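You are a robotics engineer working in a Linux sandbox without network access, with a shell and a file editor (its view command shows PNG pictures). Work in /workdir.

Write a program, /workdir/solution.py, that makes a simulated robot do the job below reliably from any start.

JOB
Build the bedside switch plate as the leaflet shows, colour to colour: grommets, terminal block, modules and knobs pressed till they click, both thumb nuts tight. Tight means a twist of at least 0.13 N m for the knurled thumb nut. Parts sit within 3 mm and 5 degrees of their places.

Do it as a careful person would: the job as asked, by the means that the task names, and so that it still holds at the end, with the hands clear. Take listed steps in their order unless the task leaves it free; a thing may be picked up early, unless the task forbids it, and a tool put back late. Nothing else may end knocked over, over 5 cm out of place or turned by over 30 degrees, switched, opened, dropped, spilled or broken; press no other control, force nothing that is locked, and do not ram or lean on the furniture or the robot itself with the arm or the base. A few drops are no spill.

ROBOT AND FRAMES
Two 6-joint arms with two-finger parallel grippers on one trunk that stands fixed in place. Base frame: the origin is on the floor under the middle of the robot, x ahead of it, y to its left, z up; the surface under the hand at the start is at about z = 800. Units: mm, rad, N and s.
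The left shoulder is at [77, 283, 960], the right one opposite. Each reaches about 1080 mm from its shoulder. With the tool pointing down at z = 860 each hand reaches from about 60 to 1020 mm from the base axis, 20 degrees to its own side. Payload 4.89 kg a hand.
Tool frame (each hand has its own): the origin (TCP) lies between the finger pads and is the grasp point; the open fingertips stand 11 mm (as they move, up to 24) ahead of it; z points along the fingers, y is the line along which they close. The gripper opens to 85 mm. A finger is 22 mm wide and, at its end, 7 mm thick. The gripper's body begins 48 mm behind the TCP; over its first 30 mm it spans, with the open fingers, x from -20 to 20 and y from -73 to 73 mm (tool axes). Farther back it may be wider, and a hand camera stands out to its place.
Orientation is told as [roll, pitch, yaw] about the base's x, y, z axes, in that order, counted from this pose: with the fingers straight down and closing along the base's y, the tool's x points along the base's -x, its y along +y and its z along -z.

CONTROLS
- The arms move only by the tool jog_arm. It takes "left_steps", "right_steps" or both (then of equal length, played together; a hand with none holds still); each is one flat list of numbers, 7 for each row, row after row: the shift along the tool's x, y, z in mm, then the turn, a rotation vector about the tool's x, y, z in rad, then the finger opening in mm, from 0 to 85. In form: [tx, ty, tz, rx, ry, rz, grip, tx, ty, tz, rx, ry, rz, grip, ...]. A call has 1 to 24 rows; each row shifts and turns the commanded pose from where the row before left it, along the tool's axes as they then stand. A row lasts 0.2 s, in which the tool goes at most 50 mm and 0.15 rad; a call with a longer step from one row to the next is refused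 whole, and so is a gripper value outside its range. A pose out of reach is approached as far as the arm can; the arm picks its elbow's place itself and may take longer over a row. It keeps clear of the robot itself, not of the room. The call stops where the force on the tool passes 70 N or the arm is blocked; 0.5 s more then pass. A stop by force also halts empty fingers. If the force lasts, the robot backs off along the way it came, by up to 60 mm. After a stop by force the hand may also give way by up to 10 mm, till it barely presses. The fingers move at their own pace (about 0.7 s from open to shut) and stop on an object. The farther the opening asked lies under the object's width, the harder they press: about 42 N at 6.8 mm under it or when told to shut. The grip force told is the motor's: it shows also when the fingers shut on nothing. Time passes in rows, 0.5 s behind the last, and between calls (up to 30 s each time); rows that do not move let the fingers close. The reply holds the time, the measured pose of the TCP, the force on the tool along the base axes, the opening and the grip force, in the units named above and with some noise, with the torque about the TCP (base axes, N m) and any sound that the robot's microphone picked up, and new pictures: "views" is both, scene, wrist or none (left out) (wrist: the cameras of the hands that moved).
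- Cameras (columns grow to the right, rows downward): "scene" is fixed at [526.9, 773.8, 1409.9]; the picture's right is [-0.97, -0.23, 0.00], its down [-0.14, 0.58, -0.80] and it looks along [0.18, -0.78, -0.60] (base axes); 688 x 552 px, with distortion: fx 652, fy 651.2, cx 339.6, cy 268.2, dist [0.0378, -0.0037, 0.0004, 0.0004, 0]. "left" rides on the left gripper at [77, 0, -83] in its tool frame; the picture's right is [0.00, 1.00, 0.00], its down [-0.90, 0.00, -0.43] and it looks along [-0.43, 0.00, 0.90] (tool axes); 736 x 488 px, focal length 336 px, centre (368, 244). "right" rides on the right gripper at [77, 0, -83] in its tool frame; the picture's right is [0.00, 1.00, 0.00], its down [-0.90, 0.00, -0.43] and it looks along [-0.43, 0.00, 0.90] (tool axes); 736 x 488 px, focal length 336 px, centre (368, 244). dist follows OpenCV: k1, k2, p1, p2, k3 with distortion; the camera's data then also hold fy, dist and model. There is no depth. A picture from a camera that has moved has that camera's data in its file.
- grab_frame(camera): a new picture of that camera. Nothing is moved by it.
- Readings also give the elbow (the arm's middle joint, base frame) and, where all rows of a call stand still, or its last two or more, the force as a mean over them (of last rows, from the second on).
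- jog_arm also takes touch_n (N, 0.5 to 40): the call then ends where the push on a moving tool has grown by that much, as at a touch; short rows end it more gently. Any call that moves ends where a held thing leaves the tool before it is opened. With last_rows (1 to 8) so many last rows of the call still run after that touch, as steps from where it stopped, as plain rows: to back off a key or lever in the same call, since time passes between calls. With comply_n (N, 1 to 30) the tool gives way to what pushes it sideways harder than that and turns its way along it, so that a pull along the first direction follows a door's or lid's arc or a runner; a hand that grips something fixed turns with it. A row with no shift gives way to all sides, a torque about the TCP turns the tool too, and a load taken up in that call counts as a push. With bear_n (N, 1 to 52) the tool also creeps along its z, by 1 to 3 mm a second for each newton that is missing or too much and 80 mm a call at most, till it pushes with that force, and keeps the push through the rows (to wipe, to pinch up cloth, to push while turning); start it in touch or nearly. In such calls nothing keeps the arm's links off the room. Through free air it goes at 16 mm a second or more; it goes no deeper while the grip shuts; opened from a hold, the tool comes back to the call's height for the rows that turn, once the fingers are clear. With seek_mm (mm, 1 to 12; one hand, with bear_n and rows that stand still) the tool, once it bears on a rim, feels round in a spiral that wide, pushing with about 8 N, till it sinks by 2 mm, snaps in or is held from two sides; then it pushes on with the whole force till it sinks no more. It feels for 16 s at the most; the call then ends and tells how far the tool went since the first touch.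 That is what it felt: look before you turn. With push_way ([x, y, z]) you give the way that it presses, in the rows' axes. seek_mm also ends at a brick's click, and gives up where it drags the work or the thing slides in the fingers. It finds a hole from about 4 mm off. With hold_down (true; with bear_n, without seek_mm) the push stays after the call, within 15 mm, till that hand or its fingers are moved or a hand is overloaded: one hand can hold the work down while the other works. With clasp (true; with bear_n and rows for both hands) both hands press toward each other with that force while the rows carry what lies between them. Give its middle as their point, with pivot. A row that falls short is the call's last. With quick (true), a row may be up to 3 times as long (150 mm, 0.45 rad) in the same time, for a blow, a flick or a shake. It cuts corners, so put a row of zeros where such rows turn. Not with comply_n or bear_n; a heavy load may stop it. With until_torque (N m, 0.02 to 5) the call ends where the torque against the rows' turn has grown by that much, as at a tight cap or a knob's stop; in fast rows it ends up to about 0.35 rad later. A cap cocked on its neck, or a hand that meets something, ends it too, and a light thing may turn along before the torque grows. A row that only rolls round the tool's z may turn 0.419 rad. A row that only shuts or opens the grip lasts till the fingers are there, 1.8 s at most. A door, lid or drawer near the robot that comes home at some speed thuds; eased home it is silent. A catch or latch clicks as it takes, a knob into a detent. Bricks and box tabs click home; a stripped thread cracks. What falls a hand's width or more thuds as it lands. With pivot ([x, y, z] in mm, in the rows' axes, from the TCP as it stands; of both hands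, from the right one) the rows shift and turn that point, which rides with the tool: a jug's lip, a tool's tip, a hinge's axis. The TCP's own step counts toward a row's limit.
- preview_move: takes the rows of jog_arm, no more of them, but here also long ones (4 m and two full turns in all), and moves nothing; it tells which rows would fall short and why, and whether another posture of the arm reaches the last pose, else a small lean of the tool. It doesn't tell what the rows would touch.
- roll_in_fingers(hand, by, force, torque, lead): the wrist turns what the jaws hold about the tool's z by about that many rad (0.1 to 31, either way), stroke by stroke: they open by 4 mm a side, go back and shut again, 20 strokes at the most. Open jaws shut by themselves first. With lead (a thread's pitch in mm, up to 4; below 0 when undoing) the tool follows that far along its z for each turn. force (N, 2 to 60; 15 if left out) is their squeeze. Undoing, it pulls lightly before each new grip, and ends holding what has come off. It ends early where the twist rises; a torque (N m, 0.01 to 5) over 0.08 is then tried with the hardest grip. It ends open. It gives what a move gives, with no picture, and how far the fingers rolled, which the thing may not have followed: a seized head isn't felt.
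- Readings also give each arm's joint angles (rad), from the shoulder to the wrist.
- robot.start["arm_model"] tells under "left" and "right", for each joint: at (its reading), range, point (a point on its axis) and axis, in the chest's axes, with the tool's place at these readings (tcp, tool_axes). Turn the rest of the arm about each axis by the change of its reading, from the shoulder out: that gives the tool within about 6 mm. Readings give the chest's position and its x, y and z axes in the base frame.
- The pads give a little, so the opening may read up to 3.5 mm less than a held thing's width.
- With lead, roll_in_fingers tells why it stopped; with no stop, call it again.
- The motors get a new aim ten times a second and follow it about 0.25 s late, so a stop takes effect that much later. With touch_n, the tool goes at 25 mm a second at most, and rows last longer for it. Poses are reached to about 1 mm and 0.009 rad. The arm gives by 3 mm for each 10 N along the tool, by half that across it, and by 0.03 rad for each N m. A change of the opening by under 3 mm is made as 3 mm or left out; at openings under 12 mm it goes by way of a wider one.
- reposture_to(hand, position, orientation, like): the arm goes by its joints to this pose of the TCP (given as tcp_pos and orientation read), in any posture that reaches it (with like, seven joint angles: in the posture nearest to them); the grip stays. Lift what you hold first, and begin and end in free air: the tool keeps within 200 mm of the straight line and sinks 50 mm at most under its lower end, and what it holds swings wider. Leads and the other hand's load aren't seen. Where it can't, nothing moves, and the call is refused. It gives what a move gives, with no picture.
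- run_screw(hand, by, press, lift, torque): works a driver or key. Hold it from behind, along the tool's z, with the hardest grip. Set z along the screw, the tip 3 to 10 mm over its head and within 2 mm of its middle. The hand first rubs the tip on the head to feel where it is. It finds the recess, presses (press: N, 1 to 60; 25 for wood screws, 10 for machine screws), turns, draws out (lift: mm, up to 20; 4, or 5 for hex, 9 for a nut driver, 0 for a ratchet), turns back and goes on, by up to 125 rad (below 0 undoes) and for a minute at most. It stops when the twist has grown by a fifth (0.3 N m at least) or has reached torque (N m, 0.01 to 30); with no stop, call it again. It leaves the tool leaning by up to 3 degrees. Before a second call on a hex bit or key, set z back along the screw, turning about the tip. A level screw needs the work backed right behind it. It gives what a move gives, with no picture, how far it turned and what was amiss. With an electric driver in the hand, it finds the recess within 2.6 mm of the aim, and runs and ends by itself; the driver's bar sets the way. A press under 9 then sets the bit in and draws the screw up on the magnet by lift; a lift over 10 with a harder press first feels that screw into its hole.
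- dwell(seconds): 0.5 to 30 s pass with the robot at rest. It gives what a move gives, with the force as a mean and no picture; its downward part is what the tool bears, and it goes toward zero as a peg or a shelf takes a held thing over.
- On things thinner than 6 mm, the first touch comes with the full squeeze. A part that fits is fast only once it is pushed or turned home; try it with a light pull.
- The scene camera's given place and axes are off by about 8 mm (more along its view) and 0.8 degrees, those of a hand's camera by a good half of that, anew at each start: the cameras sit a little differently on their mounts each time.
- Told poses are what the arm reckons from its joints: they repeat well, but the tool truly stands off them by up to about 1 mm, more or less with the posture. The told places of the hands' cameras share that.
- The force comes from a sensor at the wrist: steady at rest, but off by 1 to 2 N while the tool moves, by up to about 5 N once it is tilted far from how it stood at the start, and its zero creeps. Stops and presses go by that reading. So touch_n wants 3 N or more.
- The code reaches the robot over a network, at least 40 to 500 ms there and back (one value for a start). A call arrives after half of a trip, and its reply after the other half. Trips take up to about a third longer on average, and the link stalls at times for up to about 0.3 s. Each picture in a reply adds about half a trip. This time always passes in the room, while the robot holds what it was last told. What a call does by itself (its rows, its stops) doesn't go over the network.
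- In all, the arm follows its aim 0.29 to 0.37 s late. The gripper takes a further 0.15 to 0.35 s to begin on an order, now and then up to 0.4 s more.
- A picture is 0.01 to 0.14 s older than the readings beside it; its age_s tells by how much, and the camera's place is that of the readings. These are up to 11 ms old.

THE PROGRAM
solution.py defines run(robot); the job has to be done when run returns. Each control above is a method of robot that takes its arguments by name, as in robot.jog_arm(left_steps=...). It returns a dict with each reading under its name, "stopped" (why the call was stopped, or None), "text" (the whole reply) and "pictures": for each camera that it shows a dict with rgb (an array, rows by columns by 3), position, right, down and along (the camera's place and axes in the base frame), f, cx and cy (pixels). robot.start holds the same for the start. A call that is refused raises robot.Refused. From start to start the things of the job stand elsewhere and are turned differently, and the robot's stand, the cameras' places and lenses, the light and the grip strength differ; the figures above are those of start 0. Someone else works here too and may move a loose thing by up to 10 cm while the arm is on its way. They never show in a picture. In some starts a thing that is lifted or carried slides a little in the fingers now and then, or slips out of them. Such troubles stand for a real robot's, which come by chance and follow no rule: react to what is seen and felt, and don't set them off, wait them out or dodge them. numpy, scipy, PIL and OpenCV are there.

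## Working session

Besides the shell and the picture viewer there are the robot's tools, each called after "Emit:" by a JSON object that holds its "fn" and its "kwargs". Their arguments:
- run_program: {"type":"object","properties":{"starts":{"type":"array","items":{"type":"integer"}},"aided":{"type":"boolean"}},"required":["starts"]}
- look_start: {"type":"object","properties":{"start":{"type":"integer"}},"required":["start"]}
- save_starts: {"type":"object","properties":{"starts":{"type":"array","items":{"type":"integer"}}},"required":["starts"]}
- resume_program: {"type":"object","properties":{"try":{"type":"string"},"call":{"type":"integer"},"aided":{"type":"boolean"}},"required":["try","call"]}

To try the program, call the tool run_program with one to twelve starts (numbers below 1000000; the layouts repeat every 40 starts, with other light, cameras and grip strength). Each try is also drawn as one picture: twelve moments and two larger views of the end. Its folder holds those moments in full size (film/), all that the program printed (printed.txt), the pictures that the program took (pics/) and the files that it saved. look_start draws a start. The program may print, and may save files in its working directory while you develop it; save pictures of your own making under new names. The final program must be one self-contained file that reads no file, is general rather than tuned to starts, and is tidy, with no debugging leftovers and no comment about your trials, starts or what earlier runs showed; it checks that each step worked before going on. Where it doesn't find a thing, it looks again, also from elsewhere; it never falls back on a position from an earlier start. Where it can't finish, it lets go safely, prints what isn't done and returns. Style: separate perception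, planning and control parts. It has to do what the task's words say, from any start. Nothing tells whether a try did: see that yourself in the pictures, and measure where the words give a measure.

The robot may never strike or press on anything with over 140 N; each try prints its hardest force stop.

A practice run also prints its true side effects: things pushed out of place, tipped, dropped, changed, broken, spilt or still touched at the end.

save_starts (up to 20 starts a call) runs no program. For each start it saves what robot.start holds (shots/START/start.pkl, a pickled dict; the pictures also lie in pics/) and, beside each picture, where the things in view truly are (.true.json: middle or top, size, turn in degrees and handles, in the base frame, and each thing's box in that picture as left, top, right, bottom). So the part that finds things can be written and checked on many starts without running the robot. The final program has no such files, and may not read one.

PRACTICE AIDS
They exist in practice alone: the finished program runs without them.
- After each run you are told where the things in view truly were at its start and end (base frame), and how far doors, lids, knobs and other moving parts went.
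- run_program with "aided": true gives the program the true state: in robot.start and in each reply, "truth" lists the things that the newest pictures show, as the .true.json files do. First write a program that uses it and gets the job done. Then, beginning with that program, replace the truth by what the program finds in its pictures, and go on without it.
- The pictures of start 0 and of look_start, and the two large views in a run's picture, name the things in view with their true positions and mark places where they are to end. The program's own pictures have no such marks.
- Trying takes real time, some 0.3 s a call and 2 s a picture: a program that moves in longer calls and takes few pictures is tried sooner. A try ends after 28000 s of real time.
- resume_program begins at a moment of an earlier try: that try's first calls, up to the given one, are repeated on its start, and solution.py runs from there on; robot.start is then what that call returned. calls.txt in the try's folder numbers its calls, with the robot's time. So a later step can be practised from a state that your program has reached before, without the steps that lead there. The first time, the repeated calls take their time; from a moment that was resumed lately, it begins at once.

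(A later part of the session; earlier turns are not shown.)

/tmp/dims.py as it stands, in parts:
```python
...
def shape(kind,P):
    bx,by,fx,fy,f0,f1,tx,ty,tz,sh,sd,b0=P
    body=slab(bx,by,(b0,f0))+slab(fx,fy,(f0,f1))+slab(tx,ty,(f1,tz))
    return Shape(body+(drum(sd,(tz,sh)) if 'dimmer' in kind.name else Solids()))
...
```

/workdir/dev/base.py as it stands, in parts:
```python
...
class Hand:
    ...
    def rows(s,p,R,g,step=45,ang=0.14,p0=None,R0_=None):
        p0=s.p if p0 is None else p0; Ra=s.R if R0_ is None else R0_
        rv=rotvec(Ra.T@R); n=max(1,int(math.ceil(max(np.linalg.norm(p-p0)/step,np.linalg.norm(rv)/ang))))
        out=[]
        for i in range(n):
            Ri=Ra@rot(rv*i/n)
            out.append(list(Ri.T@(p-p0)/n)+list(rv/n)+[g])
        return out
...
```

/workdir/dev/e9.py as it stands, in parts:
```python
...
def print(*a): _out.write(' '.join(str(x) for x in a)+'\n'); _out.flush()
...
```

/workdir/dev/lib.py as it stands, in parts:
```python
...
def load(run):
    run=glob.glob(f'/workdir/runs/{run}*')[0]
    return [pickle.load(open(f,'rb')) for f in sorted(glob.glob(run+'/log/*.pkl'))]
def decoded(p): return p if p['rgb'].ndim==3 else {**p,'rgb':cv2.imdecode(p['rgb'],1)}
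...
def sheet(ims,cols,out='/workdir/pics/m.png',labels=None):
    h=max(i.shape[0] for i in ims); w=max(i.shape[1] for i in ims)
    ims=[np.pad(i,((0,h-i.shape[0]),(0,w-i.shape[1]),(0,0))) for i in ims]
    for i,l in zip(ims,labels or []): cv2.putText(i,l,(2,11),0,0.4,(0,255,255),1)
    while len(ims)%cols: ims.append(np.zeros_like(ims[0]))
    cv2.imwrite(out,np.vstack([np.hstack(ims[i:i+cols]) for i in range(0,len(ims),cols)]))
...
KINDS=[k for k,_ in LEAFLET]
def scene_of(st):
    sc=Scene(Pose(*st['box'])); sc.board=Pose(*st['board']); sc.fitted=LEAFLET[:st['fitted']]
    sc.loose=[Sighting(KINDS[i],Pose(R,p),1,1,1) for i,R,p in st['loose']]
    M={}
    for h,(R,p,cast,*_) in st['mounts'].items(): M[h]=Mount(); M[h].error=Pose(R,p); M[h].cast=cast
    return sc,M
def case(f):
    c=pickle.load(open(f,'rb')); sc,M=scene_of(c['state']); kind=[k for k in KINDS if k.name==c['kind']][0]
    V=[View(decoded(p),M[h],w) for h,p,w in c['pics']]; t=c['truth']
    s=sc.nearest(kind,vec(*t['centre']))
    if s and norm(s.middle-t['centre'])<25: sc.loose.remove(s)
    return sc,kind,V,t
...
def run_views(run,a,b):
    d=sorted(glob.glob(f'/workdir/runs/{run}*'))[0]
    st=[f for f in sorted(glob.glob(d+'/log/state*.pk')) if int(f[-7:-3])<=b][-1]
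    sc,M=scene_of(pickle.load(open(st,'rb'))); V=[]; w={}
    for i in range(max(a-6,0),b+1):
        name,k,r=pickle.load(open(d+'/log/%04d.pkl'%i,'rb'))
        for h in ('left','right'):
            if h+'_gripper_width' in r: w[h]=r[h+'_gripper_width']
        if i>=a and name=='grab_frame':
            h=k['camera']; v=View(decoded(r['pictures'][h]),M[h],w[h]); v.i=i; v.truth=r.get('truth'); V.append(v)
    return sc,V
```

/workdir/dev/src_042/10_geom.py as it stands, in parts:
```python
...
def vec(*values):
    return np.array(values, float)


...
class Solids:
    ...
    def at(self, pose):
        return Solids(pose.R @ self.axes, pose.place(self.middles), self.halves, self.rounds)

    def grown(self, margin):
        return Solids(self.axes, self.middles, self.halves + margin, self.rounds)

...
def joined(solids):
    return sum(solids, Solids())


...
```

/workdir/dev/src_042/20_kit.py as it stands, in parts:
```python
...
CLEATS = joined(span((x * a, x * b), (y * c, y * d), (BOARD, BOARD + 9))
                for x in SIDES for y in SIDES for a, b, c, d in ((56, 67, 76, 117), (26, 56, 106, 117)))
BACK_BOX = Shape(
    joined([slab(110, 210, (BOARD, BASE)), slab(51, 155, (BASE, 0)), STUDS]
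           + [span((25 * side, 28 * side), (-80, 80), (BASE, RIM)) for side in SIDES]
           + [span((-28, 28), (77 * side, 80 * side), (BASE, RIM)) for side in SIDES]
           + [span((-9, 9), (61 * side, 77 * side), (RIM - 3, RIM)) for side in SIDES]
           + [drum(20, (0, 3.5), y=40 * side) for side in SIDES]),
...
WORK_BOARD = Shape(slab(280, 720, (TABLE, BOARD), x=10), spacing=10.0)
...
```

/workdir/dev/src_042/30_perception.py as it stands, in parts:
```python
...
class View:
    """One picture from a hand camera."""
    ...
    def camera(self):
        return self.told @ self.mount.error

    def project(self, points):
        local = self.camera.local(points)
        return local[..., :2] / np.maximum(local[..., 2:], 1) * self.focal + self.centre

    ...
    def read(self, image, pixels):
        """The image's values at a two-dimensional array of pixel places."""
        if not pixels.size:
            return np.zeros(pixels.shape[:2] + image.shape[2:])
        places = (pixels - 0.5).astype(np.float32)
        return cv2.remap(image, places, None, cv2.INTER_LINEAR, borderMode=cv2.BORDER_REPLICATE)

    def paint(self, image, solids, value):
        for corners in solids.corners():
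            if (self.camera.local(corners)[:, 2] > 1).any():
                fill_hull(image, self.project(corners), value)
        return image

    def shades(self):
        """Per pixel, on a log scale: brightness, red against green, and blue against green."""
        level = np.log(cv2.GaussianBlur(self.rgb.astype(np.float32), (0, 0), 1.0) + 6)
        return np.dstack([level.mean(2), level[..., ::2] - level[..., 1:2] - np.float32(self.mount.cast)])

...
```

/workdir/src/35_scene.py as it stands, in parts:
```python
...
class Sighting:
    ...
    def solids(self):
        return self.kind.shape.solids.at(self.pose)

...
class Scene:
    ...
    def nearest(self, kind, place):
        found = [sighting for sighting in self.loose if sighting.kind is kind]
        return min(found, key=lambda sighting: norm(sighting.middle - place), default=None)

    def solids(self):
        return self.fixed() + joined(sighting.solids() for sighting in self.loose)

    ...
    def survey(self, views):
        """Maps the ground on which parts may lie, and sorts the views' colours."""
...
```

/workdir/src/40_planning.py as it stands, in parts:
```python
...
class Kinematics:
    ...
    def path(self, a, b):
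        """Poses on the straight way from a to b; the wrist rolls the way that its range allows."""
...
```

```bash
cd /workdir && export OMP_NUM_THREADS=1 && ls /tmp/patch.py 2>/dev/null; bash dev/bench.sh rockerswitch v; bash dev/bench.sh faceplate v; bash dev/bench.sh terminal v; cat src/20_kit.py
```

```text
018_s0_0218_rockerswitch 2 rocker switch sc 1.10 e 0.63 f 0.90 tilt 90 ( 90) d [-0.9 1.7 -1.2] rival 0.00 
018_s0_0235_rockerswitch 2 rocker switch sc 1.20 e 0.71 f 0.93 tilt 0 ( 0) d [-1. 1.9 -2. ] rival 0.81 
018_s2_0208_rockerswitch 2 rocker switch sc 1.03 e 0.62 f 0.84 tilt 88 ( 90) d [-1. -0.8 -0. ] rival 0.63 
018_s2_0223_rockerswitch 2 rocker switch sc 1.14 e 0.74 f 0.83 tilt 90 ( 90) d [-1.3 -0.1 0.3] rival 0.62 
018_s2_0238_rockerswitch 2 rocker switch sc 1.10 e 0.71 f 0.92 tilt 90 ( 90) d [-1. -0.8 0.4] rival 0.65 
018_s2_0256_rockerswitch 2 rocker switch sc 1.13 e 0.66 f 0.88 tilt 0 ( 0) d [-1. -0.5 0. ] rival 0.80 
018_s3_0213_rockerswitch 2 rocker switch sc 1.04 e 0.58 f 0.95 tilt 90 ( 90) d [ 0. -0.4 -0.2] rival 0.00 
018_s3_0233_rockerswitch 2 rocker switch sc 1.12 e 0.72 f 0.63 tilt 0 ( 0) d [ 0.2 -0.8 -0.4] rival 0.72 
020_s14_0216_rockerswitch 2 rocker switch sc 1.02 e 0.60 f 0.84 tilt 90 ( 90) d [ 0.7 -0.4 0.7] rival 0.00 
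020_s14_0240_rockerswitch 2 rocker switch sc 1.04 e 0.59 f 0.75 tilt 0 ( 0) d [-0.4 -0.6 -0.3] rival 0.71 
020_s1_0216_rockerswitch 2 rocker switch sc 1.03 e 0.60 f 0.95 tilt 90 ( 90) d [-0.7 0.6 -0.5] rival 0.00 
020_s1_0238_rockerswitch 2 rocker switch sc 0.48 e 0.36 f 0.48 tilt 177 ( 0) d [ 3.5 -1.7 3.5] BAD rival 0.00 UNSURE
020_s5_0167_rockerswitch 2 rocker switch sc 1.08 e 0.68 f 0.86 tilt 103 (104) d [-0. -0.8 -1. ] rival 0.77 
020_s5_0185_rockerswitch 2 rocker switch sc 1.20 e 0.71 f 0.96 tilt 90 ( 90) d [-0.2 -0.1 0.1] rival 0.00 
020_s5_0204_rockerswitch 2 rocker switch sc 1.29 e 0.74 f 0.97 tilt 0 ( 0) d [ 0.5 -0.6 -0.4] rival 0.89 
020_s6_0175_rockerswitch 2 rocker switch sc 1.08 e 0.61 f 0.87 tilt 90 ( 90) d [0.9 0.5 0.7] rival 0.00 
020_s6_0188_rockerswitch 2 rocker switch sc 1.06 e 0.60 f 0.93 tilt 90 ( 90) d [0.8 0.2 0.1] rival 0.00 
020_s6_0206_rockerswitch 2 rocker switch sc 1.13 e 0.66 f 0.96 tilt 90 ( 90) d [0.5 0.2 0.4] rival 0.70 
020_s6_0228_rockerswitch 2 rocker switch sc 1.17 e 0.69 f 0.89 tilt 0 ( 0) d [-0.3 -1.3 1.1] rival 0.89 
020_s8_0179_rockerswitch 2 rocker switch sc 1.01 e 0.68 f 0.79 tilt 90 ( 90) d [0.1 0.7 1.2] rival 0.66 
020_s8_0200_rockerswitch 2 rocker switch sc 1.08 e 0.64 f 0.94 tilt 0 ( 0) d [-1.3 -0. 0.6] rival 0.87 
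020_s9_0205_rockerswitch 2 rocker switch sc 1.13 e 0.69 f 0.92 tilt 90 ( 90) d [-0.5 1.2 1.5] rival 0.00 
020_s9_0224_rockerswitch 2 rocker switch sc 1.13 e 0.66 f 0.97 tilt 90 ( 90) d [ 0. -0.5 -0.1] rival 0.00 
020_s9_0245_rockerswitch 2 rocker switch sc 1.07 e 0.64 f 0.72 tilt 0 ( 0) d [-0.4 0.1 0.3] rival 0.74 
zz ok 11 of 12, 1.3 s each [-0.28 0.23 0.17] [0.63 0.79 0.88]
zz ok 12 of 12, 1.4 s each [-0.27 -0.26 -0.05] [0.68 0.76 0.66]
018_s0_0464_faceplate 2 faceplate sc 1.31 e 0.85 f 0.75 tilt 0 ( 0) d [ 0.1 0.6 -1.4] rival 0.86 
018_s2_0485_faceplate 2 faceplate sc 1.26 e 0.80 f 0.75 tilt 0 ( 0) d [-0.5 0.6 -0.9] rival 0.85 
018_s3_0572_faceplate 2 faceplate sc 1.27 e 0.80 f 0.76 tilt 0 ( 0) d [-0.2 -0.3 -0.7] rival 0.87 
020_s14_0478_faceplate 2 faceplate sc 1.24 e 0.77 f 0.74 tilt 0 ( 0) d [-0.8 -1.7 -1.6] rival 0.84 
020_s1_0430_faceplate 2 faceplate sc 1.11 e 0.65 f 0.74 tilt 0 ( 0) d [ 0.2 0.2 -0.6] rival 0.81 
020_s5_0396_faceplate 2 faceplate sc 1.30 e 0.84 f 0.76 tilt 0 ( 0) d [-0.5 0.9 -0.8] rival 0.85 
020_s6_0458_faceplate 2 faceplate sc 1.20 e 0.75 f 0.73 tilt 0 ( 0) d [ 0.5 -1.3 0.4] rival 0.85 
020_s8_0446_faceplate 2 faceplate sc 1.21 e 0.75 f 0.74 tilt 0 ( 0) d [-0.1 0.4 0.6] rival 0.86 
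020_s9_0530_faceplate 2 faceplate sc 1.25 e 0.79 f 0.74 tilt 0 ( 0) d [ 0.4 -0.4 -0.3] rival 0.84 
zz ok 4 of 4, 1.7 s each [-0.45 0.03 -0.67] [0.23 1.02 0.81]
zz ok 5 of 5, 1.7 s each [ 0.18 -0.24 -0.55] [0.26 0.64 0.59]
018_s0_0155_terminalblock 2 terminal block sc 1.32 e 0.76 f 0.73 tilt 0 ( 0) d [-0.1 0.4 0. ] rival 1.15 
018_s2_0147_terminalblock 2 terminal block sc 1.45 e 0.88 f 0.77 tilt 0 ( 0) d [-0.5 0.5 0.4] rival 1.30 
018_s3_0163_terminalblock 2 terminal block sc 1.33 e 0.77 f 0.74 tilt 0 ( 0) d [-0.4 -0.3 1. ] rival 1.19 
020_s14_0158_terminalblock 2 terminal block sc 1.32 e 0.76 f 0.73 tilt 0 ( 0) d [-0.5 -1.5 -0.3] rival 1.14 
020_s1_0161_terminalblock 2 terminal block sc 1.37 e 0.79 f 0.77 tilt 0 ( 0) d [0.6 0.5 1. ] rival 1.20 
020_s5_0112_terminalblock 2 terminal block sc 1.38 e 0.82 f 0.74 tilt 0 ( 0) d [ 0.5 -0.6 0.5] rival 1.23 
020_s6_0113_terminalblock 2 terminal block sc 1.39 e 0.83 f 0.75 tilt 0 ( 0) d [ 0.7 -0.9 1.7] rival 1.23 
020_s8_0122_terminalblock 2 terminal block sc 1.35 e 0.78 f 0.75 tilt 0 ( 0) d [0.4 0.2 1.5] rival 1.18 
020_s9_0146_terminalblock 2 terminal block sc 1.29 e 0.73 f 0.75 tilt 0 ( 0) d [ 0.6 -0.2 1.5] rival 1.12 
zz ok 4 of 4, 0.7 s each [-0.01 -0.36 0.53] [0.46 0.76 0.64]
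zz ok 5 of 5, 0.8 s each [ 0.28 -0.09 1.05] [0.44 0.52 0.58]


# ======================================================================================
# The kit
# ======================================================================================

class Shape:
    """What a thing looks like: solids with sharp edges, smooth ones, and lines drawn on them."""

    def __init__(self, solids, lines=(), smooth=Solids(), spacing=2.0):
        self.sharp, self.solids, self.spacing = solids, solids + smooth, spacing
        self.low = (self.solids.middles - self.solids.halves).min(0)
        self.high = (self.solids.middles + self.solids.halves).max(0)
        self.middle = (self.low + self.high) / 2
        self.radius = norm(self.high - self.middle)
        lines = list(lines)
        for (x, y, z), (a, b, c), is_round in zip(solids.middles, solids.halves, solids.rounds):
            if is_round:
                lines += circle(2 * a, z - c, x, y) + circle(2 * a, z + c, x, y)
            else:
                bottom, top = rectangle(2 * a, 2 * b, z - c, x, y), rectangle(2 * a, 2 * b, z + c, x, y)
                lines += bottom + top + [(below[0], above[0]) for below, above in zip(bottom, top)]
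        self.points, self.tangents = self._sampled(lines)

    def _sampled(self, lines):
        points, tangents = [np.zeros((0, 3))], [np.zeros((0, 3))]
        for a, b in lines:
            count = max(1, int(norm(b - a) / self.spacing))
            points.append(a + np.outer((np.arange(count) + 0.5) / count, b - a))
            tangents.append(np.tile(unit(b - a), (count, 1)))
        return np.vstack(points), np.vstack(tangents)

    def edges(self, eye):
        """Points and tangents of the edges that the shape does not itself hide from this eye."""
        flanks = []
        for middle, half in zip(self.sharp.middles[self.sharp.rounds], self.sharp.halves[self.sharp.rounds]):
            toward = (eye - middle) * (1, 1, 0)
            if norm(toward) > 1.5 * half[0]:
                for sign in (-1, 1):
                    flank = middle + turn(UP * sign * math.acos(half[0] / norm(toward))) @ unit(toward) * half[0]
                    flanks.append((flank - UP * half[2], flank + UP * half[2]))
        points, tangents = self._sampled(flanks)
        points, tangents = np.vstack([self.points, points]), np.vstack([self.tangents, tangents])
        shown = ~self.solids.hide(points, eye)
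        return points[shown], tangents[shown]


class Kind:
    """A kind of part. Its frame has its origin under its middle and lies as the box's when fitted."""

    def __init__(self, name, colour, shape, waist, sunk, entry, rest=0, clicks=False,
                 host=None, body=None, marks=None, hole=None, keyed=False, web=None):
        self.name, self.colour, self.shape = name, colour, shape
        self.waist = waist                      # the solid that the fingers take
        self.web = web                          # the bar between two windows, which they can take instead
        self.sunk = sunk                        # the height that the fingers leave free to fit it
        self.entry = entry                      # how far over its seat it meets what takes it
        self.rest = rest                        # how far over its seat it rests till it is made fast
        self.clicks = clicks
        self.host = host                        # the loosely fitted part that sets where it goes
        self.body = body or shape.solids        # the solids that have its colour
        self.marks = marks or {}                # the patches of other colours on its top face
        self.hole = hole                        # the height of the end opposite a blind hole
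        self.keyed = keyed                      # whether a half turn about z matters
        self.round = bool(waist.rounds[0])
        self.long = shape.radius > 60
        self.corners = np.vstack(shape.solids.corners())

    def alike(self, a, b):
        """The angle between two sets of axes, for all that can be seen of the part."""
        if self.round:
            return angle_between(a[:, 2], b[:, 2])
        turns = [np.eye(3)] if self.keyed else [np.eye(3), np.diag([-1, -1, 1])]
        return math.acos(min(1, max(max(np.trace(a.T @ b @ half) - 1 for half in turns) / 2, -1)))

    def faces(self):
        """The part's own directions that point up when it rests on level ground."""
        return [UP, EX, -UP] if self.round else [UP, EX, EY, -UP]

    def nearest_face(self, up):
        faces = [UP, -UP, unit(up * (1, 1, 0) + 1e-6 * EX)] if self.round else [*np.eye(3), *-np.eye(3)]
        return max(faces, key=lambda face: face @ up)


# Heights in the back box's frame, whose origin is the middle of its floor; x points to the stripe.
TABLE, BOARD, BASE, RIM, PLATE_TOP, STUD_TOP = -33.0, -21.0, -3.0, 25.0, 49.0, 58.0
STUD_Y, WEB = 68, 7
BOX_HEIGHT = 800 - TABLE
SLOTS = {"white": 42, "red": 14, "blue": -14, "black": -42}

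STRIPE = slab(16, 200, (BASE, BASE), x=44.1)
STUDS = joined(drum(4.7, (RIM, STUD_TOP), y=STUD_Y * side) for side in SIDES)
STEEL = slab(56, 160, (BASE, RIM))
CLEATS = joined(span((x * a, x * b), (y * c, y * d), (BOARD, BOARD + 9))
                for x in SIDES for y in SIDES for a, b, c, d in ((56, 67, 76, 117), (26, 56, 106, 117)))
BACK_BOX = Shape(
    joined([slab(110, 210, (BOARD, BASE)), slab(51, 155, (BASE, 0)), STUDS]
           + [span((25 * side, 28 * side), (-80, 80), (BASE, RIM)) for side in SIDES]
           + [span((-28, 28), (77 * side, 80 * side), (BASE, RIM)) for side in SIDES]
           + [span((-9, 9), (61 * side, 77 * side), (RIM - 3, RIM)) for side in SIDES]
           + [drum(20, (0, 3.5), y=40 * side) for side in SIDES]),
    lines=rectangle(16, 200, BASE, x=44.1) + circle(16, 3.5, y=40) + circle(16, 3.5, y=-40), spacing=4.0)
WORK_BOARD = Shape(slab(280, 720, (TABLE, BOARD), x=10), spacing=10.0)
TABLE_TOP = slab(3000, 3000, (TABLE - 50, TABLE))


def windows(size_x, size_y, z):
    holes = circle(6.3, z, y=STUD_Y) + circle(6.3, z, y=-STUD_Y)
    return holes + [side for y in SLOTS.values() for side in rectangle(size_x, size_y, z, y=y)]


def module_kind(name, colour, top=Solids(), lines=()):
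    body = slab(26, 19.2, (0, 15.2)) + slab(33.8, 23.7, (15.2, 26.8)) + slab(22.8, 18.6, (26.8, 31.4))
    return Kind(name, colour, Shape(body + top, lines), slab(34, 24, (15, 27)), sunk=18.5, entry=15, rest=4,
                clicks=True, host=FRAME, body=body)


def knob_kind(colour):
    side = drum(22, (0, 14.6))
    shape = Shape(side, circle(7, 0), drum(19, (14.6, 16)))
    return Kind(colour + " knob", colour, shape, side, sunk=3.5, entry=11, rest=6.5, clicks=True, host=PLATE, hole=16)


GROMMET = Kind(
    "grommet", "black",
    Shape(drum(18.9, (4.8, 14.3)), circle(16.7, 16) + circle(5.5, 16) + circle(11, 0) + circle(5.5, 0),
          drum(11, (0, 2.4)) + drum(14, (2.4, 4.8)) + drum(16.7, (14.3, 16))),
    drum(19, (4.8, 14.3)), sunk=7.5, entry=5, rest=1, clicks=True)
BLOCK = Kind(
    "terminal block", "green",
    Shape(slab(14, 30, (0, 14.8)), [line for y in (-9, 0, 9) for line in circle(5, 14.8, y=y)]),
    slab(14, 30, (0, 15)), sunk=6.5, entry=7, rest=2, clicks=True,
    marks={"brass": joined(drum(5, (15, 15), y=y) for y in (-9, 0, 9))})
FRAME = Kind(
    "grid frame", "white",
    Shape(slab(45.8, 150, (0, 8)),
          windows(27, 21.1, 8) + windows(27, 21.1, 0)
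          + [line for y in SLOTS.values() for side in SIDES for line in rectangle(5, 22, 8, 20 * side, y)[1::2]],
          spacing=3.0),
    slab(46, 150, (0, 8)), sunk=0.3, entry=33, keyed=True, web=slab(27, WEB, (2, 8)),
    body=joined([slab(46, 22, (0, 8), y=64 * side) for side in SIDES] + [slab(46, 7, (4, 8), y=y) for y in (-28, 0, 28)]
                + [slab(4, 106, (4, 8), x=15.5 * side) for side in SIDES]),
    marks={colour: joined(slab(5, 22, (8, 8), 20 * side, SLOTS[colour]) for side in SIDES)
           for colour in ("red", "blue")})
PLATE = Kind(
    "faceplate", "brass",
    Shape(slab(56, 160, (0, 23.6)), windows(24.5, 21, 23.6) + rectangle(50, 154, 0), spacing=3.0),
    slab(56, 160, (0, 23)), sunk=7, entry=21, web=slab(24.5, WEB, (19.6, 23.6)))
NUT = Kind(
    "thumb nut", "brass",
    Shape(drum(18.9, (0, 11.4)), circle(5.5, 0), drum(13, (11.4, 12.9)) + drum(6, (12.9, 14))),
    drum(19, (0, 11.4)), sunk=3.5, entry=9, rest=5, hole=14)
SHAFT = drum(5.7, (31.4, 43.2))
PORTS = [line for side in SIDES for line in rectangle(5.4, 12.6, 31.4, x=4.7 * side)]
MODULES = [module_kind("rocker switch", "white"), module_kind("red dimmer", "red", SHAFT),
           module_kind("blue dimmer", "blue", SHAFT), module_kind("charger", "black", lines=PORTS)]
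KNOBS = [knob_kind("red"), knob_kind("blue")]

# The leaflet's steps, in order: what goes where in the box's frame.
LEAFLET = ([(GROMMET, vec(0, 40 * side, 0)) for side in SIDES]
           + [(BLOCK, vec(0, 0, 0)), (FRAME, vec(0, 0, RIM))]
           + [(kind, vec(0, SLOTS[kind.colour], 18)) for kind in MODULES]
           + [(PLATE, vec(0, 0, RIM))]
           + [(NUT, vec(0, STUD_Y * side, PLATE_TOP)) for side in SIDES]
           + [(kind, vec(0, SLOTS[kind.colour], 51)) for kind in KNOBS])
```

```bash
cd /workdir && export OMP_NUM_THREADS=1 && cat > /tmp/h2.py <<'E'
exec(open('/workdir/dev/lib.py').read())
ims=[]
for f in ['020_s1_0238_rockerswitch','018_s3_0233_rockerswitch','020_s9_0245_rockerswitch']:
    sc,kind,V,t=case('/workdir/cases/%s.pk'%f); sc.survey(V)
    for v in V:
        c=v.project(vec(*t['centre'])).astype(int); sl=np.s_[max(c[1]-100,0):c[1]+100,c[0]-115:c[0]+115]
        ims.append(np.hstack([v.rgb[sl][...,::-1],np.dstack([v.colours['white']]*3)[sl]]))
        sh=v.shades(); print(f,v.rgb[c[1],c[0]],sh[c[1],c[0]],v.mount.cast)
sheet(ims,2)
E
python3 /tmp/h2.py; ls runs | sed 's/_.*//' | uniq -c | tr '\n' ' '; df -h /workdir | tail -1
```

```text
020_s1_0238_rockerswitch [99 90 76] [ 4.56  0.12 -0.11] [-0.03 -0.04]
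020_s1_0238_rockerswitch [151 139 117] [ 4.93  0.12 -0.13] [-0.03 -0.04]
018_s3_0233_rockerswitch [126 110  90] [ 4.77  0.14 -0.13] [-0.01 -0.05]
018_s3_0233_rockerswitch [176 161 141] [ 5.11  0.09 -0.07] [-0.01 -0.05]
020_s9_0245_rockerswitch [112 106  94] [ 4.72  0.07 -0.03] [-0.02 -0.06]
020_s9_0245_rockerswitch [197 183 155] [ 5.2   0.09 -0.09] [-0.02 -0.06]
      1 002       1 004       1 005       1 006       1 007       1 008       1 009       1 010       1 011       1 012       1 013       1 014       4 015       3 016       2 017       3 018       8 019       6 020       1 021       8 022      10 023       8 024       1 025       1 026       1 027       6 028      10 029       8 030      11 031       2 032       3 033      12 034       1 035       1 036       1 037       1 038       1 039      12 040      12 041      12 042       8 043       1 044       6 045 /dev/vda        252G   23G   59G  28% /
```

View /workdir/pics/m.png

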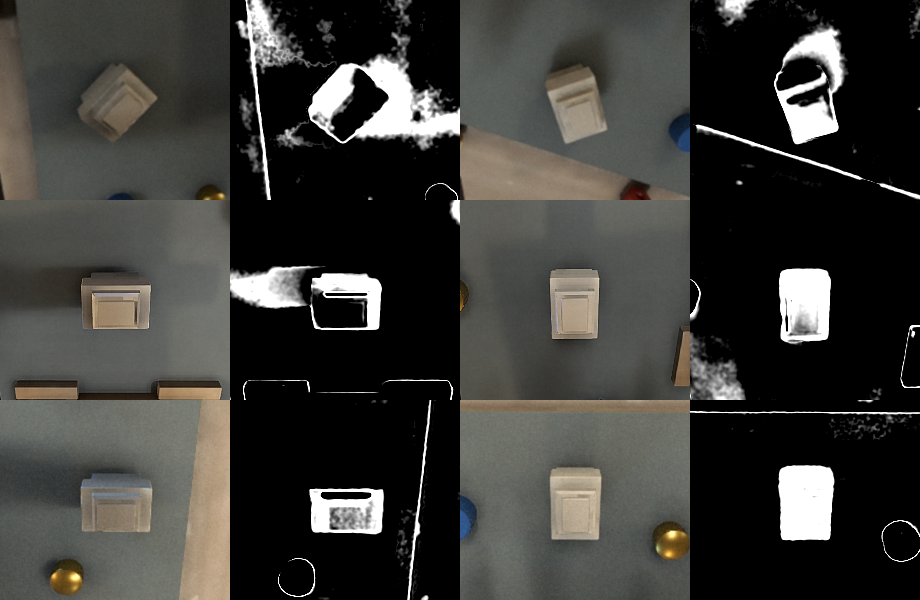

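```bash
cd /workdir && cat dev/footer.py && ls runs/042*/ | head -20 && grep -n 'rocker' runs/042_start*/out.txt | head -30 | cut -c1-200; for r in $(ls runs | sed 's/_.*//' | uniq); do echo -n "$r:$(ls runs/${r}_*/log/state* 2>/dev/null | wc -l) "; done
```

```text
# ---- dev footer
import os, pickle, time as _time, traceback, sys
np.set_printoptions(suppress=True, linewidth=200, precision=1)
cv2.setNumThreads(1)
NAMES={'grommet':'grommet','terminal block':'terminal','grid frame':'grid frame','faceplate':'faceplate','thumb nut':'thumb nut','rocker switch':'rocker','red dimmer':'red dimmer module','blue dimmer':'blue dimmer module','charger':'charger','red knob':'red dimmer knob','blue knob':'blue dimmer knob'}
class D: out=None; depth=0; rob=None; truth={}; job=None; troubles=[]
def say(*a):
    D.out.write('%6.1f #%-4d'%(D.rob.time,D.rob._n-1)+'  '*D.depth+' '.join(map(str,a))+'\n'); D.out.flush()
def versus(si):
    l=[t for ts in D.truth.values() for t in ts if NAMES[si.kind.name] in t['name']]
    tilt=math.degrees(angle_between(si.pose.z,UP))
    s='%-14s %s sc %.2f e %.2f f %.2f tilt %3.0f'%(si.kind.name,si.middle.round(),si.score,si.edges,si.fill,tilt)
    if not l: return s
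    t=min(l,key=lambda t:norm(vec(*t['centre'])-si.middle)); d=si.middle-t['centre']
    bad=norm(d)>3.5 or abs(tilt-t['tilt'])>8
    return s+' (%3.0f) d %s %s'%(t['tilt'],d.round(1),'BAD' if bad else '')
def brief(x):
    if isinstance(x,Sighting): return versus(x) if x.pose.p[2]>500 else 'in box %s e %.2f f %.2f'%(brief(x.pose),x.edges,x.fill)
    if isinstance(x,Kind): return x.name
    if isinstance(x,Carry):
        t=x.sighting.pose@x.grip; s='Carry(%s %s lean %.0f w %.0f/%.0f'%(x.arm,x.kind.name,math.degrees(angle_between(t.z,-UP)),x.width,x.opening)
        if x.goal is not None: s+=' -> %s lean %.0f %s'%(x.goal.p.round(),math.degrees(angle_between((x.goal@x.grip).z,-UP)),'final' if x.final else '')
        return s+' grip %s)'%x.grip.p.round(1)
    if isinstance(x,Pose): return 'P%s r%s'%(x.p.round(1),np.degrees(turn_vector(x.R)).round(1))
    if isinstance(x,(list,tuple)): return '[%d views]'%len(x) if x and isinstance(x[0],View) else '('+', '.join(map(brief,x))+')'
    if isinstance(x,(float,np.floating)): return '%.2f'%x
    if isinstance(x,(Shape,Solids,Mount,View)) or (isinstance(x,np.ndarray) and x.size>9): return '.'
    return str(x)
class Logged:
    def __init__(s,robot):
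        s._r=robot; s.start=robot.start; s.Refused=robot.Refused; s._n=0; os.makedirs('log',exist_ok=True); s._save('start',{},robot.start); s.time=robot.start.get('time',0)
    def _save(s,name,k,r):
        q=dict(r); q['pictures']={c:{**p,'rgb':cv2.imencode('.png',np.asarray(p['rgb'],np.uint8),[cv2.IMWRITE_PNG_COMPRESSION,1])[1]} for c,p in (r.get('pictures') or {}).items()}
        pickle.dump((name,k,q),open('log/%04d.pkl'%s._n,'wb')); s._n+=1
        if r.get('pictures') and r.get('truth'):
            new={}
            for t in r['truth']:
                if 'tilt' in t: new.setdefault(t['name'],[]).append(t)
            for n,ts in new.items():
                if len(ts)==1 and ('grommet' in n or 'nut' in n): ts=ts+[t for t in D.truth.get(n,[]) if norm(vec(*t['centre'])-ts[0]['centre'])>3][:3]
                D.truth[n]=ts
    def __getattr__(s,name):
        f=getattr(s._r,name)
        def g(**k):
            try: r=f(**k)
            except s.Refused as e: say('REFUSED',name,e); raise
            s._save(name,k,r); s.time=r.get('time',s.time)
            if name!='grab_frame':
                h=k.get('hand') or ('left' if 'left_steps' in k else 'right')
                o={a:(round(b,2) if isinstance(b,float) else b) for a,b in k.items() if 'steps' not in a and a not in('push_way','hand')}
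                F=vec(*r[h+'_wrist_force'])
                say('.',h[0].upper(),len(k.get(h+'_steps',[]))//7 or name,o or '',r[h+'_tcp_pos'],'w',r[h+'_gripper_width'],'F %s'%F if norm(F)>2.5 else '',('HEARD %s'%r['heard']) if r.get('heard') else '',('| '+str(r['stopped'])[:150]) if r['stopped'] else '')
            return r
        return g
def traced(owner,name,after=None,enter=True):
    f=owner[name] if isinstance(owner,dict) else getattr(owner,name)
    def g(*a,**k):
        args=a if isinstance(owner,dict) else a[1:]
        if enter: say(name.upper(),*map(brief,args),*('%s=%s'%(x,brief(y)) for x,y in k.items()))
        D.depth+=1; t0=_time.process_time()
        try: r=f(*a,**k)
        except Trouble as e:
            D.depth-=1
            if not getattr(e,'said',0): e.said=1; say('TROUBLE in',name,':',e); D.troubles.append('%d:%s'%(len(D.job.scene.fitted) if D.job.scene else -1,e))
            raise
        except BaseException as e:
            D.depth-=1
            if not getattr(e,'said',0): e.said=1; say('ERROR',traceback.format_exc()); D.troubles.append('ERROR '+repr(e))
            raise
        D.depth-=1
        if r is not None or not enter: say(name,'=>',brief(r),'' if enter else '(%.1fs)'%(_time.process_time()-t0))
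        if after: after(r,*a,**k)
        return r
    if isinstance(owner,dict): owner[name]=g
    else: setattr(owner,name,g)
def after_update(r,scene,views,doubted=None,on_box=None):
    seen=D.__dict__.get('seen',set())
    for si in scene.loose:
        if id(si) not in seen and ('BAD' in versus(si) or len(views)>4 or (doubted and doubted.kind is si.kind)): say('   ',versus(si))
    D.seen={id(si) for si in scene.loose}; D.keep=list(scene.loose)
    if scene.missing(): say('    missing',[k.name for k in scene.missing()])
def snapshot(r,job,*a):
    kinds=[k for k,_ in LEAFLET]
    sc=job.scene
    pickle.dump(dict(box=(sc.box.R,sc.box.p),board=(sc.board.R,sc.board.p),fitted=len(sc.fitted),loose=[(kinds.index(s.kind),s.pose.R,s.pose.p) for s in sc.loose],
        mounts={n:(a.mount.error.R,a.mount.error.p,a.mount.cast) for n,a in job.arms.items()}),open('log/state%04d.pk'%(D.rob._n-1),'wb'))
def boxtruth(): return [(t['centre'],t['tilt']) for ts in D.truth.values() for t in ts if 'back box' in t['name']]
def after_line(r,job,carry,*a): say('   grip',brief(carry.grip.inverse()),'box',brief(job.scene.box),boxtruth())
def after_fit(r,job,kind,seat,**k):
    say('STEP',kind.name,r); snapshot(r,job)
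def after_cal(r,job): say('   mount',brief(job.arm.mount.error),job.arm.mount.cast.round(3).tolist(),'box',brief(job.scene.box),[t['centre'] for ts in D.truth.values() for t in ts if 'back box' in t['name']])
for _n in 'prepare find_box sweep inspect locate pick_up let_go put_down set_aside slide enter insert see_seated press_from_above tighten secure recover go_over'.split():
    if hasattr(Job,_n): traced(Job,_n)
traced(Job,'fit_part',after_fit); traced(Job,'line_up',after_line); traced(Job,'calibrate_camera',after_cal)
traced(Scene,'update',lambda r,*a,**k:(after_update(r,*a,**k),snapshot(r,D.job)),enter=False); traced(Planner,'plan',enter=False); traced(Scene,'seated',enter=False)
for _n in ('spot_box','calibrate','track'): traced(globals(),_n,enter=False)
def resumed(robot):
    run,state=open('/workdir/dev/resume.txt').read().split()
    D.rob.start=pickle.load(open('/workdir/runs/%s/log/0000.pkl'%run,'rb'))[2]; job=Job(D.rob)
    for a in job.arms.values(): a.note(robot.start); a.aim,a.opening=a.tool,a.width; a.clicks=a.pops=0
    s=pickle.load(open('/workdir/runs/%s/log/state%04d.pk'%(run,int(state)),'rb')); kinds=[k for k,_ in LEAFLET]
    job.scene=Scene(Pose(*s['box'])); job.scene.board=Pose(*s['board']); job.scene.fitted=LEAFLET[:s['fitted']]
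    job.scene.loose=[Sighting(kinds[i],Pose(R,p),1,1,1) for i,R,p in s['loose']]
    for n,(R,p,c) in s['mounts'].items(): job.arms[n].mount.error=Pose(R,p); job.arms[n].mount.cast=c
    job.planner=Planner(job.scene,job.kinematics); job.arm=max(job.arms.values(),key=lambda a:a.tool.p[0])
    return job
def run(robot):
    D.out=open('out.txt','w'); D.rob=Logged(robot); D.job=resumed(robot) if os.path.exists('/workdir/dev/resume.txt') else Job(D.rob)
    if os.path.exists('/workdir/dev/hook.py'): globals()['robot']=robot; exec(open('/workdir/dev/hook.py').read(),globals())
    try: D.job.run()
    except Exception: say(traceback.format_exc()); print(traceback.format_exc()[-600:])
    say('END'); print('t %.0f calls %d'%(D.rob.time,D.rob._n),'; '.join(D.troubles)[:700])
runs/042_start1002/:
calls.txt
film
film.png
log
out.txt
pics
printed.txt
solution.py

runs/042_start10030/:
calls.txt
film
film.png
log
out.txt
pics
printed.txt
solution.py

runs/042_start1002/out.txt:55: 125.8 #58        rocker switch  [ 703. -329.  820.] sc 0.97 e 0.57 f 0.85 tilt  88
runs/042_start1002/out.txt:266: 332.1 #164 FIT_PART rocker switch [ 0. 42. 18.]
runs/042_start1002/out.txt:267: 332.1 #164   LOCATE rocker switch [ 0. 42. 18.] 0.66
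runs/042_start1002/out.txt:268: 332.1 #164     plan => Carry(right rocker switch lean 15 w 31/47 -> [ 682. -171.  824.] lean 20  grip [ 5.9 16.  15.7]) (0.8s)
runs/042_start1002/out.txt:271: 343.4 #166     INSPECT rocker switch  [ 703. -329.  820.] sc 0.97 e 0.57 f 0.85 tilt  88
runs/042_start1002/out.txt:275: 351.1 #170           rocker switch  [ 702. -329.  820.] sc 1.07 e 0.64 f 0.88 tilt  88
runs/042_start1002/out.txt:276: 351.1 #170     inspect => rocker switch  [ 702. -329.  820.] sc 1.07 e 0.64 f 0.88 tilt  88 
runs/042_start1002/out.txt:277: 351.1 #170   locate => rocker switch  [ 702. -329.  820.] sc 1.07 e 0.64 f 0.88 tilt  88 
runs/042_start1002/out.txt:278: 351.1 #170   plan => Carry(right rocker switch lean 15 w 31/47 -> [ 687. -160.  824.] lean 21  grip [ -6.2 -15.9  15.7]) (0.9s)
runs/042_start1002/out.txt:279: 351.1 #170   PICK_UP Carry(right rocker switch lean 15 w 31/47 -> [ 687. -160.  824.] lean 21  grip [ -6.2 -15.9  15.7])
runs/042_start1002/out.txt:287: 364.4 #177   PUT_DOWN Carry(right rocker switch lean 15 w 31/47 -> [ 687. -160.  824.] lean 21  grip [ -5.7 -15.5  15.7])
runs/042_start1002/out.txt:296: 377.2 #184   LOCATE rocker switch [ 0. 42. 18.] 0.66
runs/042_start1002/out.txt:297: 377.2 #184     plan => Carry(right rocker switch lean 45 w 34/50 -> [ 698. -171.  812.] lean 45  grip [  0.  -14.4  29.7]) (0.2s)
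runs/042_start1002/out.txt:298: 377.2 #184     INSPECT rocker switch  [ 699. -171.  824.] sc 1.00 e 1.00 f 1.00 tilt  90
runs/042_start1002/out.txt:302: 383.6 #188           rocker switch  [ 699. -171.  824.] sc 1.16 e 0.70 f 0.90 tilt  90
runs/042_start1002/out.txt:303: 383.6 #188     inspect => rocker switch  [ 699. -171.  824.] sc 1.16 e 0.70 f 0.90 tilt  90 
runs/042_start1002/out.txt:304: 383.6 #188   locate => rocker switch  [ 699. -171.  824.] sc 1.16 e 0.70 f 0.90 tilt  90 
runs/042_start1002/out.txt:305: 383.6 #188   plan => Carry(right rocker switch lean 45 w 34/50 -> [ 698. -171.  812.] lean 45  grip [ 0.  14.3 29.8]) (0.2s)
runs/042_start1002/out.txt:306: 383.6 #188   PICK_UP Carry(right rocker switch lean 45 w 34/50 -> [ 698. -171.  812.] lean 45  grip [ 0.  14.3 29.8])
runs/042_start1002/out.txt:314: 396.2 #195   PUT_DOWN Carry(right rocker switch lean 45 w 34/50 -> [ 698. -171.  812.] lean 45  grip [ 0. 14. 30.])
runs/042_start1002/out.txt:323: 410.6 #202   LOCATE rocker switch [ 0. 42. 18.] 0.66
runs/042_start1002/out.txt:324: 410.6 #202     plan => Carry(right rocker switch lean 0 w 34/50 -> [698.  81. 851.] lean 0 final grip [ 0.   0.  41.8]) (0.1s)
runs/042_start1002/out.txt:325: 410.6 #202     INSPECT rocker switch  [ 698. -172.  828.] sc 1.00 e 1.00 f 1.00 tilt   0
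runs/042_start1002/out.txt:330: 419.5 #207           rocker switch  [ 699. -171.  827.] sc 1.18 e 0.75 f 0.74 tilt   0
runs/042_start1002/out.txt:331: 419.5 #207     inspect => rocker switch  [ 699. -171.  827.] sc 1.18 e 0.75 f 0.74 tilt   0 
runs/042_start1002/out.txt:332: 419.5 #207   locate => rocker switch  [ 699. -171.  827.] sc 1.18 e 0.75 f 0.74 tilt   0 
runs/042_start1002/out.txt:333: 419.5 #207   plan => Carry(right rocker switch lean 0 w 34/50 -> [698.  81. 851.] lean 0 final grip [ 0.   0.1 41.8]) (0.1s)
runs/042_start1002/out.txt:334: 419.5 #207   PICK_UP Carry(right rocker switch lean 0 w 34/50 -> [698.  81. 851.] lean 0 final grip [ 0.   0.1 41.8])
runs/042_start1002/out.txt:341: 432.7 #213   INSERT Carry(right rocker switch lean 0 w 34/50 -> [698.  81. 851.] lean 0 final grip [ 0.   0.3 41.3])
runs/042_start1002/out.txt:344: 437.5 #215     LINE_UP Carry(right rocker switch lean 0 w 34/50 -> [698.  81. 851.] lean 0 final grip [ 0.   0.3 41.3]) P[ 0. 42. 18.] r[-0.   0.2 -0. ]
002:0 004:0 005:0 006:0 007:0 008:0 009:0 010:0 011:0 012:0 013:0 014:0 015:0 016:0 017:0 018:243 019:18 020:258 021:0 022:695 023:384 024:363 025:0 026:0 027:0 028:12 029:360 030:99 031:380 032:16 033:31 034:492 035:0 036:0 037:3 038:0 039:0 040:470 041:424 042:421 043:326 044:8 045:302 
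```

```bash
cd /workdir && export OMP_NUM_THREADS=1 && mkdir -p wcases && cat > dev/mkwhite.py <<'E'
exec(open('/workdir/dev/lib.py').read())
import re
n=0
for d in sorted(glob.glob('/workdir/runs/0[234]*')):
    if int(os.path.basename(d)[:3])<22 or not os.path.exists(d+'/out.txt'): continue
    L=open(d+'/out.txt').read().split('\n'); a=None; states=sorted(glob.glob(d+'/log/state*.pk'))
    if not states: continue
    for l in L:
        m=re.match(r'\s*[\d.]+ #(\d+)\s+INSPECT (rocker switch|grid frame)',l)
        if m: a=int(m[1]); name=m[2]; continue
        m=re.match(r'\s*[\d.]+ #(\d+)\s+inspect => (rocker switch|grid frame)\s+\[.*\] sc ([\d.]+) e ([\d.]+)',l)
        if m and a is not None:
            b=int(m[1])
            if float(m[4])>0.45 and 'BAD' not in l and os.path.exists(d+'/log/state%04d.pk'%b):
                st=pickle.load(open(d+'/log/state%04d.pk'%b,'rb')); pics=[]; w={}
                for i in range(max(a,b-4),b+1):
                    nm,k,r=pickle.load(open(d+'/log/%04d.pkl'%i,'rb'))
                    if nm=='grab_frame' and i>a:
                        p=r['pictures'][k['camera']]
                        pics.append((k['camera'],p,85))
                if len(pics)>=2:
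                    pickle.dump(dict(state=st,kind=name,pics=pics[-2:]),open('/workdir/wcases/%s_%04d_%s.pk'%(os.path.basename(d).replace('start','s'),b,name.replace(' ','')),'wb')); n+=1
            a=None
print(n)
E
python3 dev/mkwhite.py; ls wcases | sed 's/.*_//' | sort | uniq -c; ls wcases | cut -d_ -f2 | sort -u | wc -l; du -sh wcases
```

```text
488
    198 gridframe.pk
    290 rockerswitch.pk
108
445M	wcases
```

```bash
cd /workdir && export OMP_NUM_THREADS=1 && cat > dev/wlib.py <<'E'
exec(open('/workdir/dev/lib.py').read())
def wcase(f,gain=1.0,tint=None):
    c=pickle.load(open(f,'rb')); sc,M=scene_of(c['state']); kind=[k for k in KINDS if k.name==c['kind']][0]
    V=[]
    for h,p,w in c['pics']:
        p=decoded(p)
        if gain!=1: p={**p,'rgb':np.clip(p['rgb']*gain+0.5,0,255).astype(np.uint8)}
        V.append(View(p,M[h],w))
    s=sc.nearest(kind,V[0].camera.p); sc.loose.remove(s)
    return sc,kind,V,s
E
cat > /tmp/h3.py <<'E'
exec(open('/workdir/dev/wlib.py').read())
rng=np.random.default_rng(0); rows=[]
fs=sorted(glob.glob('/workdir/wcases/*.pk'))
for n,f in enumerate(fs):
    sc,kind,V,s=wcase(f)
    for v in V:
        z=np.zeros(v.rgb.shape[:2],np.uint8)
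        inside=v.paint(z.copy(),kind.body.at(s.pose),1); whole=v.paint(z.copy(),s.solids(),1)
        other=v.paint(z.copy(),(BACK_BOX.solids.at(sc.box)+CLEATS.at(sc.board)+joined(o.solids() for o in sc.loose)).grown(2)+v.gripper,1)
        board=v.paint(z.copy(),WORK_BOARD.solids.at(sc.board),1)
        ins=(cv2.erode(inside,np.ones((3,3)))>0)&(v.paint(z.copy(),v.gripper,1)==0)
        out=(cv2.dilate(whole,np.ones((101,101)))>0)&(cv2.dilate(whole,np.ones((5,5)))==0)&(other==0)
        sh=v.shades(); light,red,blue=cv2.split(sh); warmth=red-blue
        ok=(np.hypot(red,blue)<0.33)&(other==0)
        G=np.zeros(sh.shape,np.float32)
        width=int(np.clip(130/6*v.focal/max(v.camera.p[2]-800,1),15,61))|1
        for r in (0,1):
            bare=(ok&(cv2.erode((board==r).astype(np.uint8),np.ones((7,7)))>0))[::6,::6]
            if not bare.any(): continue
            near=tuple(ndimage.distance_transform_edt(~bare,return_distances=False,return_indices=True))
            for c,(scale,off) in enumerate(((45,0),(200,.5),(200,.5))):
                co=cv2.convertScaleAbs(cv2.blur(sh[...,c],(5,5))[::6,::6][near]+off,alpha=scale)
                g=cv2.resize(cv2.medianBlur(co,width).astype(np.float32)/scale-off,light.shape[::-1])
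                G[...,c][board==r]=g[board==r]
        F=np.dstack([sh,G,board,v.rgb.max(2),v.rgb.min(2)])
        for lab,m in ((1,ins),(0,out)):
            x=F[m]
            if len(x): x=x[rng.integers(len(x),size=150)]; rows.append(np.column_stack([x,np.full(len(x),lab),np.full(len(x),n),np.full(len(x),kind.long)]))
np.save('/tmp/wfeat.npy',np.vstack(rows))
E
time python3 /tmp/h3.py; python3 -c "import matplotlib; print(matplotlib.__version__)"; python3 -c "import sklearn; print(sklearn.__version__)"
```

```text
real	1m32.688s
user	1m31.053s
sys	0m0.681s
Traceback (most recent call last):
  File "<string>", line 1, in <module>
    import matplotlib; print(matplotlib.__version__)
    ^^^^^^^^^^^^^^^^^
ModuleNotFoundError: No module named 'matplotlib'
Traceback (most recent call last):
  File "<string>", line 1, in <module>
    import sklearn; print(sklearn.__version__)
    ^^^^^^^^^^^^^^
ModuleNotFoundError: No module named 'sklearn'
```

```bash
cd /workdir && export OMP_NUM_THREADS=1 && cat > /tmp/h4.py <<'E'
import numpy as np,cv2
X=np.load('/tmp/wfeat.npy'); light,red,blue,gl,gr,gb,board,mx,mn,lab,case,long=X.T
warmth=red-blue; gw=gr-gb; lighter=light-gl; warmer=warmth-gw; tint=red+blue; 
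def plot(x,y,xr,yr,m,title):
    H=[np.histogram2d(y[m&(lab==l)],x[m&(lab==l)],bins=110,range=[yr,xr])[0][::-1] for l in (0,1)]
    H=[np.log1p(h/h.sum()*2e4)/5 for h in H]
    im=cv2.resize((np.clip(np.dstack([H[0]*0,H[1],H[0]]),0,1)*255).astype(np.uint8),(440,440),interpolation=cv2.INTER_NEAREST)
    for t in np.arange(-2,6,0.1 if xr[1]-xr[0]<1 else .5):
        p=int((t-xr[0])/(xr[1]-xr[0])*440); cv2.line(im,(p,0),(p,440),(70,70,70),1); cv2.putText(im,'%.1f'%t,(p+2,435),0,.35,(255,255,255))
    for t in np.arange(-2,6,0.1 if yr[1]-yr[0]<1 else .5):
        p=int((yr[1]-t)/(yr[1]-yr[0])*440); cv2.line(im,(0,p),(440,p),(70,70,70),1); cv2.putText(im,'%.1f'%t,(2,p-2),0,.35,(255,255,255))
    cv2.putText(im,title,(60,14),0,.45,(0,255,255)); return im
R=[]
for b in (1,0):
    m=(board==b)&(long==0)
    R.append(np.hstack([plot(warmer,lighter,(-.35,.4),(-1.2,1.2),m,'warmer/lighter board=%d'%b),plot(warmth,lighter,(-.15,.6),(-1.2,1.2),m,'warmth/lighter'),plot(warmer,tint-gr-gb,(-.35,.4),(-.2,.2),m,'warmer/tint')]))
cv2.imwrite('/workdir/pics/m.png',np.vstack(R))
E
python3 /tmp/h4.py
```

```text
(no output)
```

View /workdir/pics/m.png

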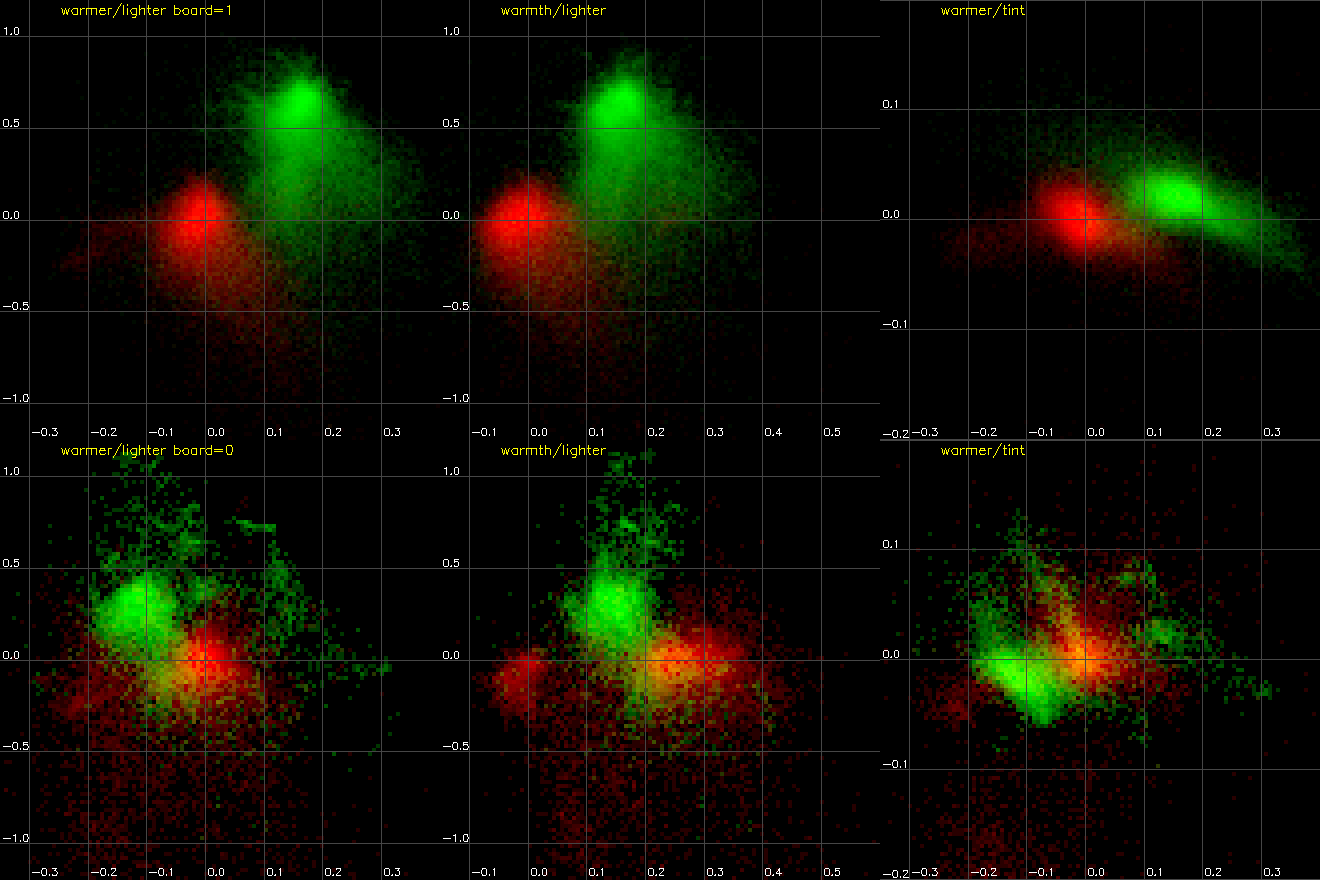

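```bash
cd /workdir && export OMP_NUM_THREADS=1 && cat > /tmp/h5.py <<'E'
exec(open('/workdir/dev/wlib.py').read())
X=np.load('/tmp/wfeat.npy'); light,red,blue,gl,gr,gb,board,mx,mn,lab,cs,long=X.T
fs=sorted(glob.glob('/workdir/wcases/*.pk')); w=red-blue; gw=gr-gb
bad=((board==0)&(lab==0)&(w<0.05)&(gw>0.15))|((board==1)&(lab==0)&(w>0.2)&(light-gl>-.1))|((board==1)&(gw>.12))
cnt=np.bincount(cs[bad].astype(int),minlength=len(fs)); ims=[]; lb=[]; seen=set()
for n in np.argsort(-cnt)[:40]:
    key=os.path.basename(fs[n])[:9]
    if key in seen: continue
    seen.add(key)
    if len(ims)>=9: break
    sc,kind,V,s=wcase(fs[n]); v=V[0]
    im=v.rgb[...,::-1].copy(); m=v.paint(np.zeros(im.shape[:2],np.uint8),WORK_BOARD.solids.at(sc.board),1)
    im[(cv2.morphologyEx(m,cv2.MORPH_GRADIENT,np.ones((3,3)))>0)]=(255,0,255)
    ims.append(cv2.resize(im,None,fx=.6,fy=.6)); lb.append(os.path.basename(fs[n])+' %d'%cnt[n])
sheet(ims,3,labels=lb)
E
python3 /tmp/h5.py
```

```text
(no output)
```

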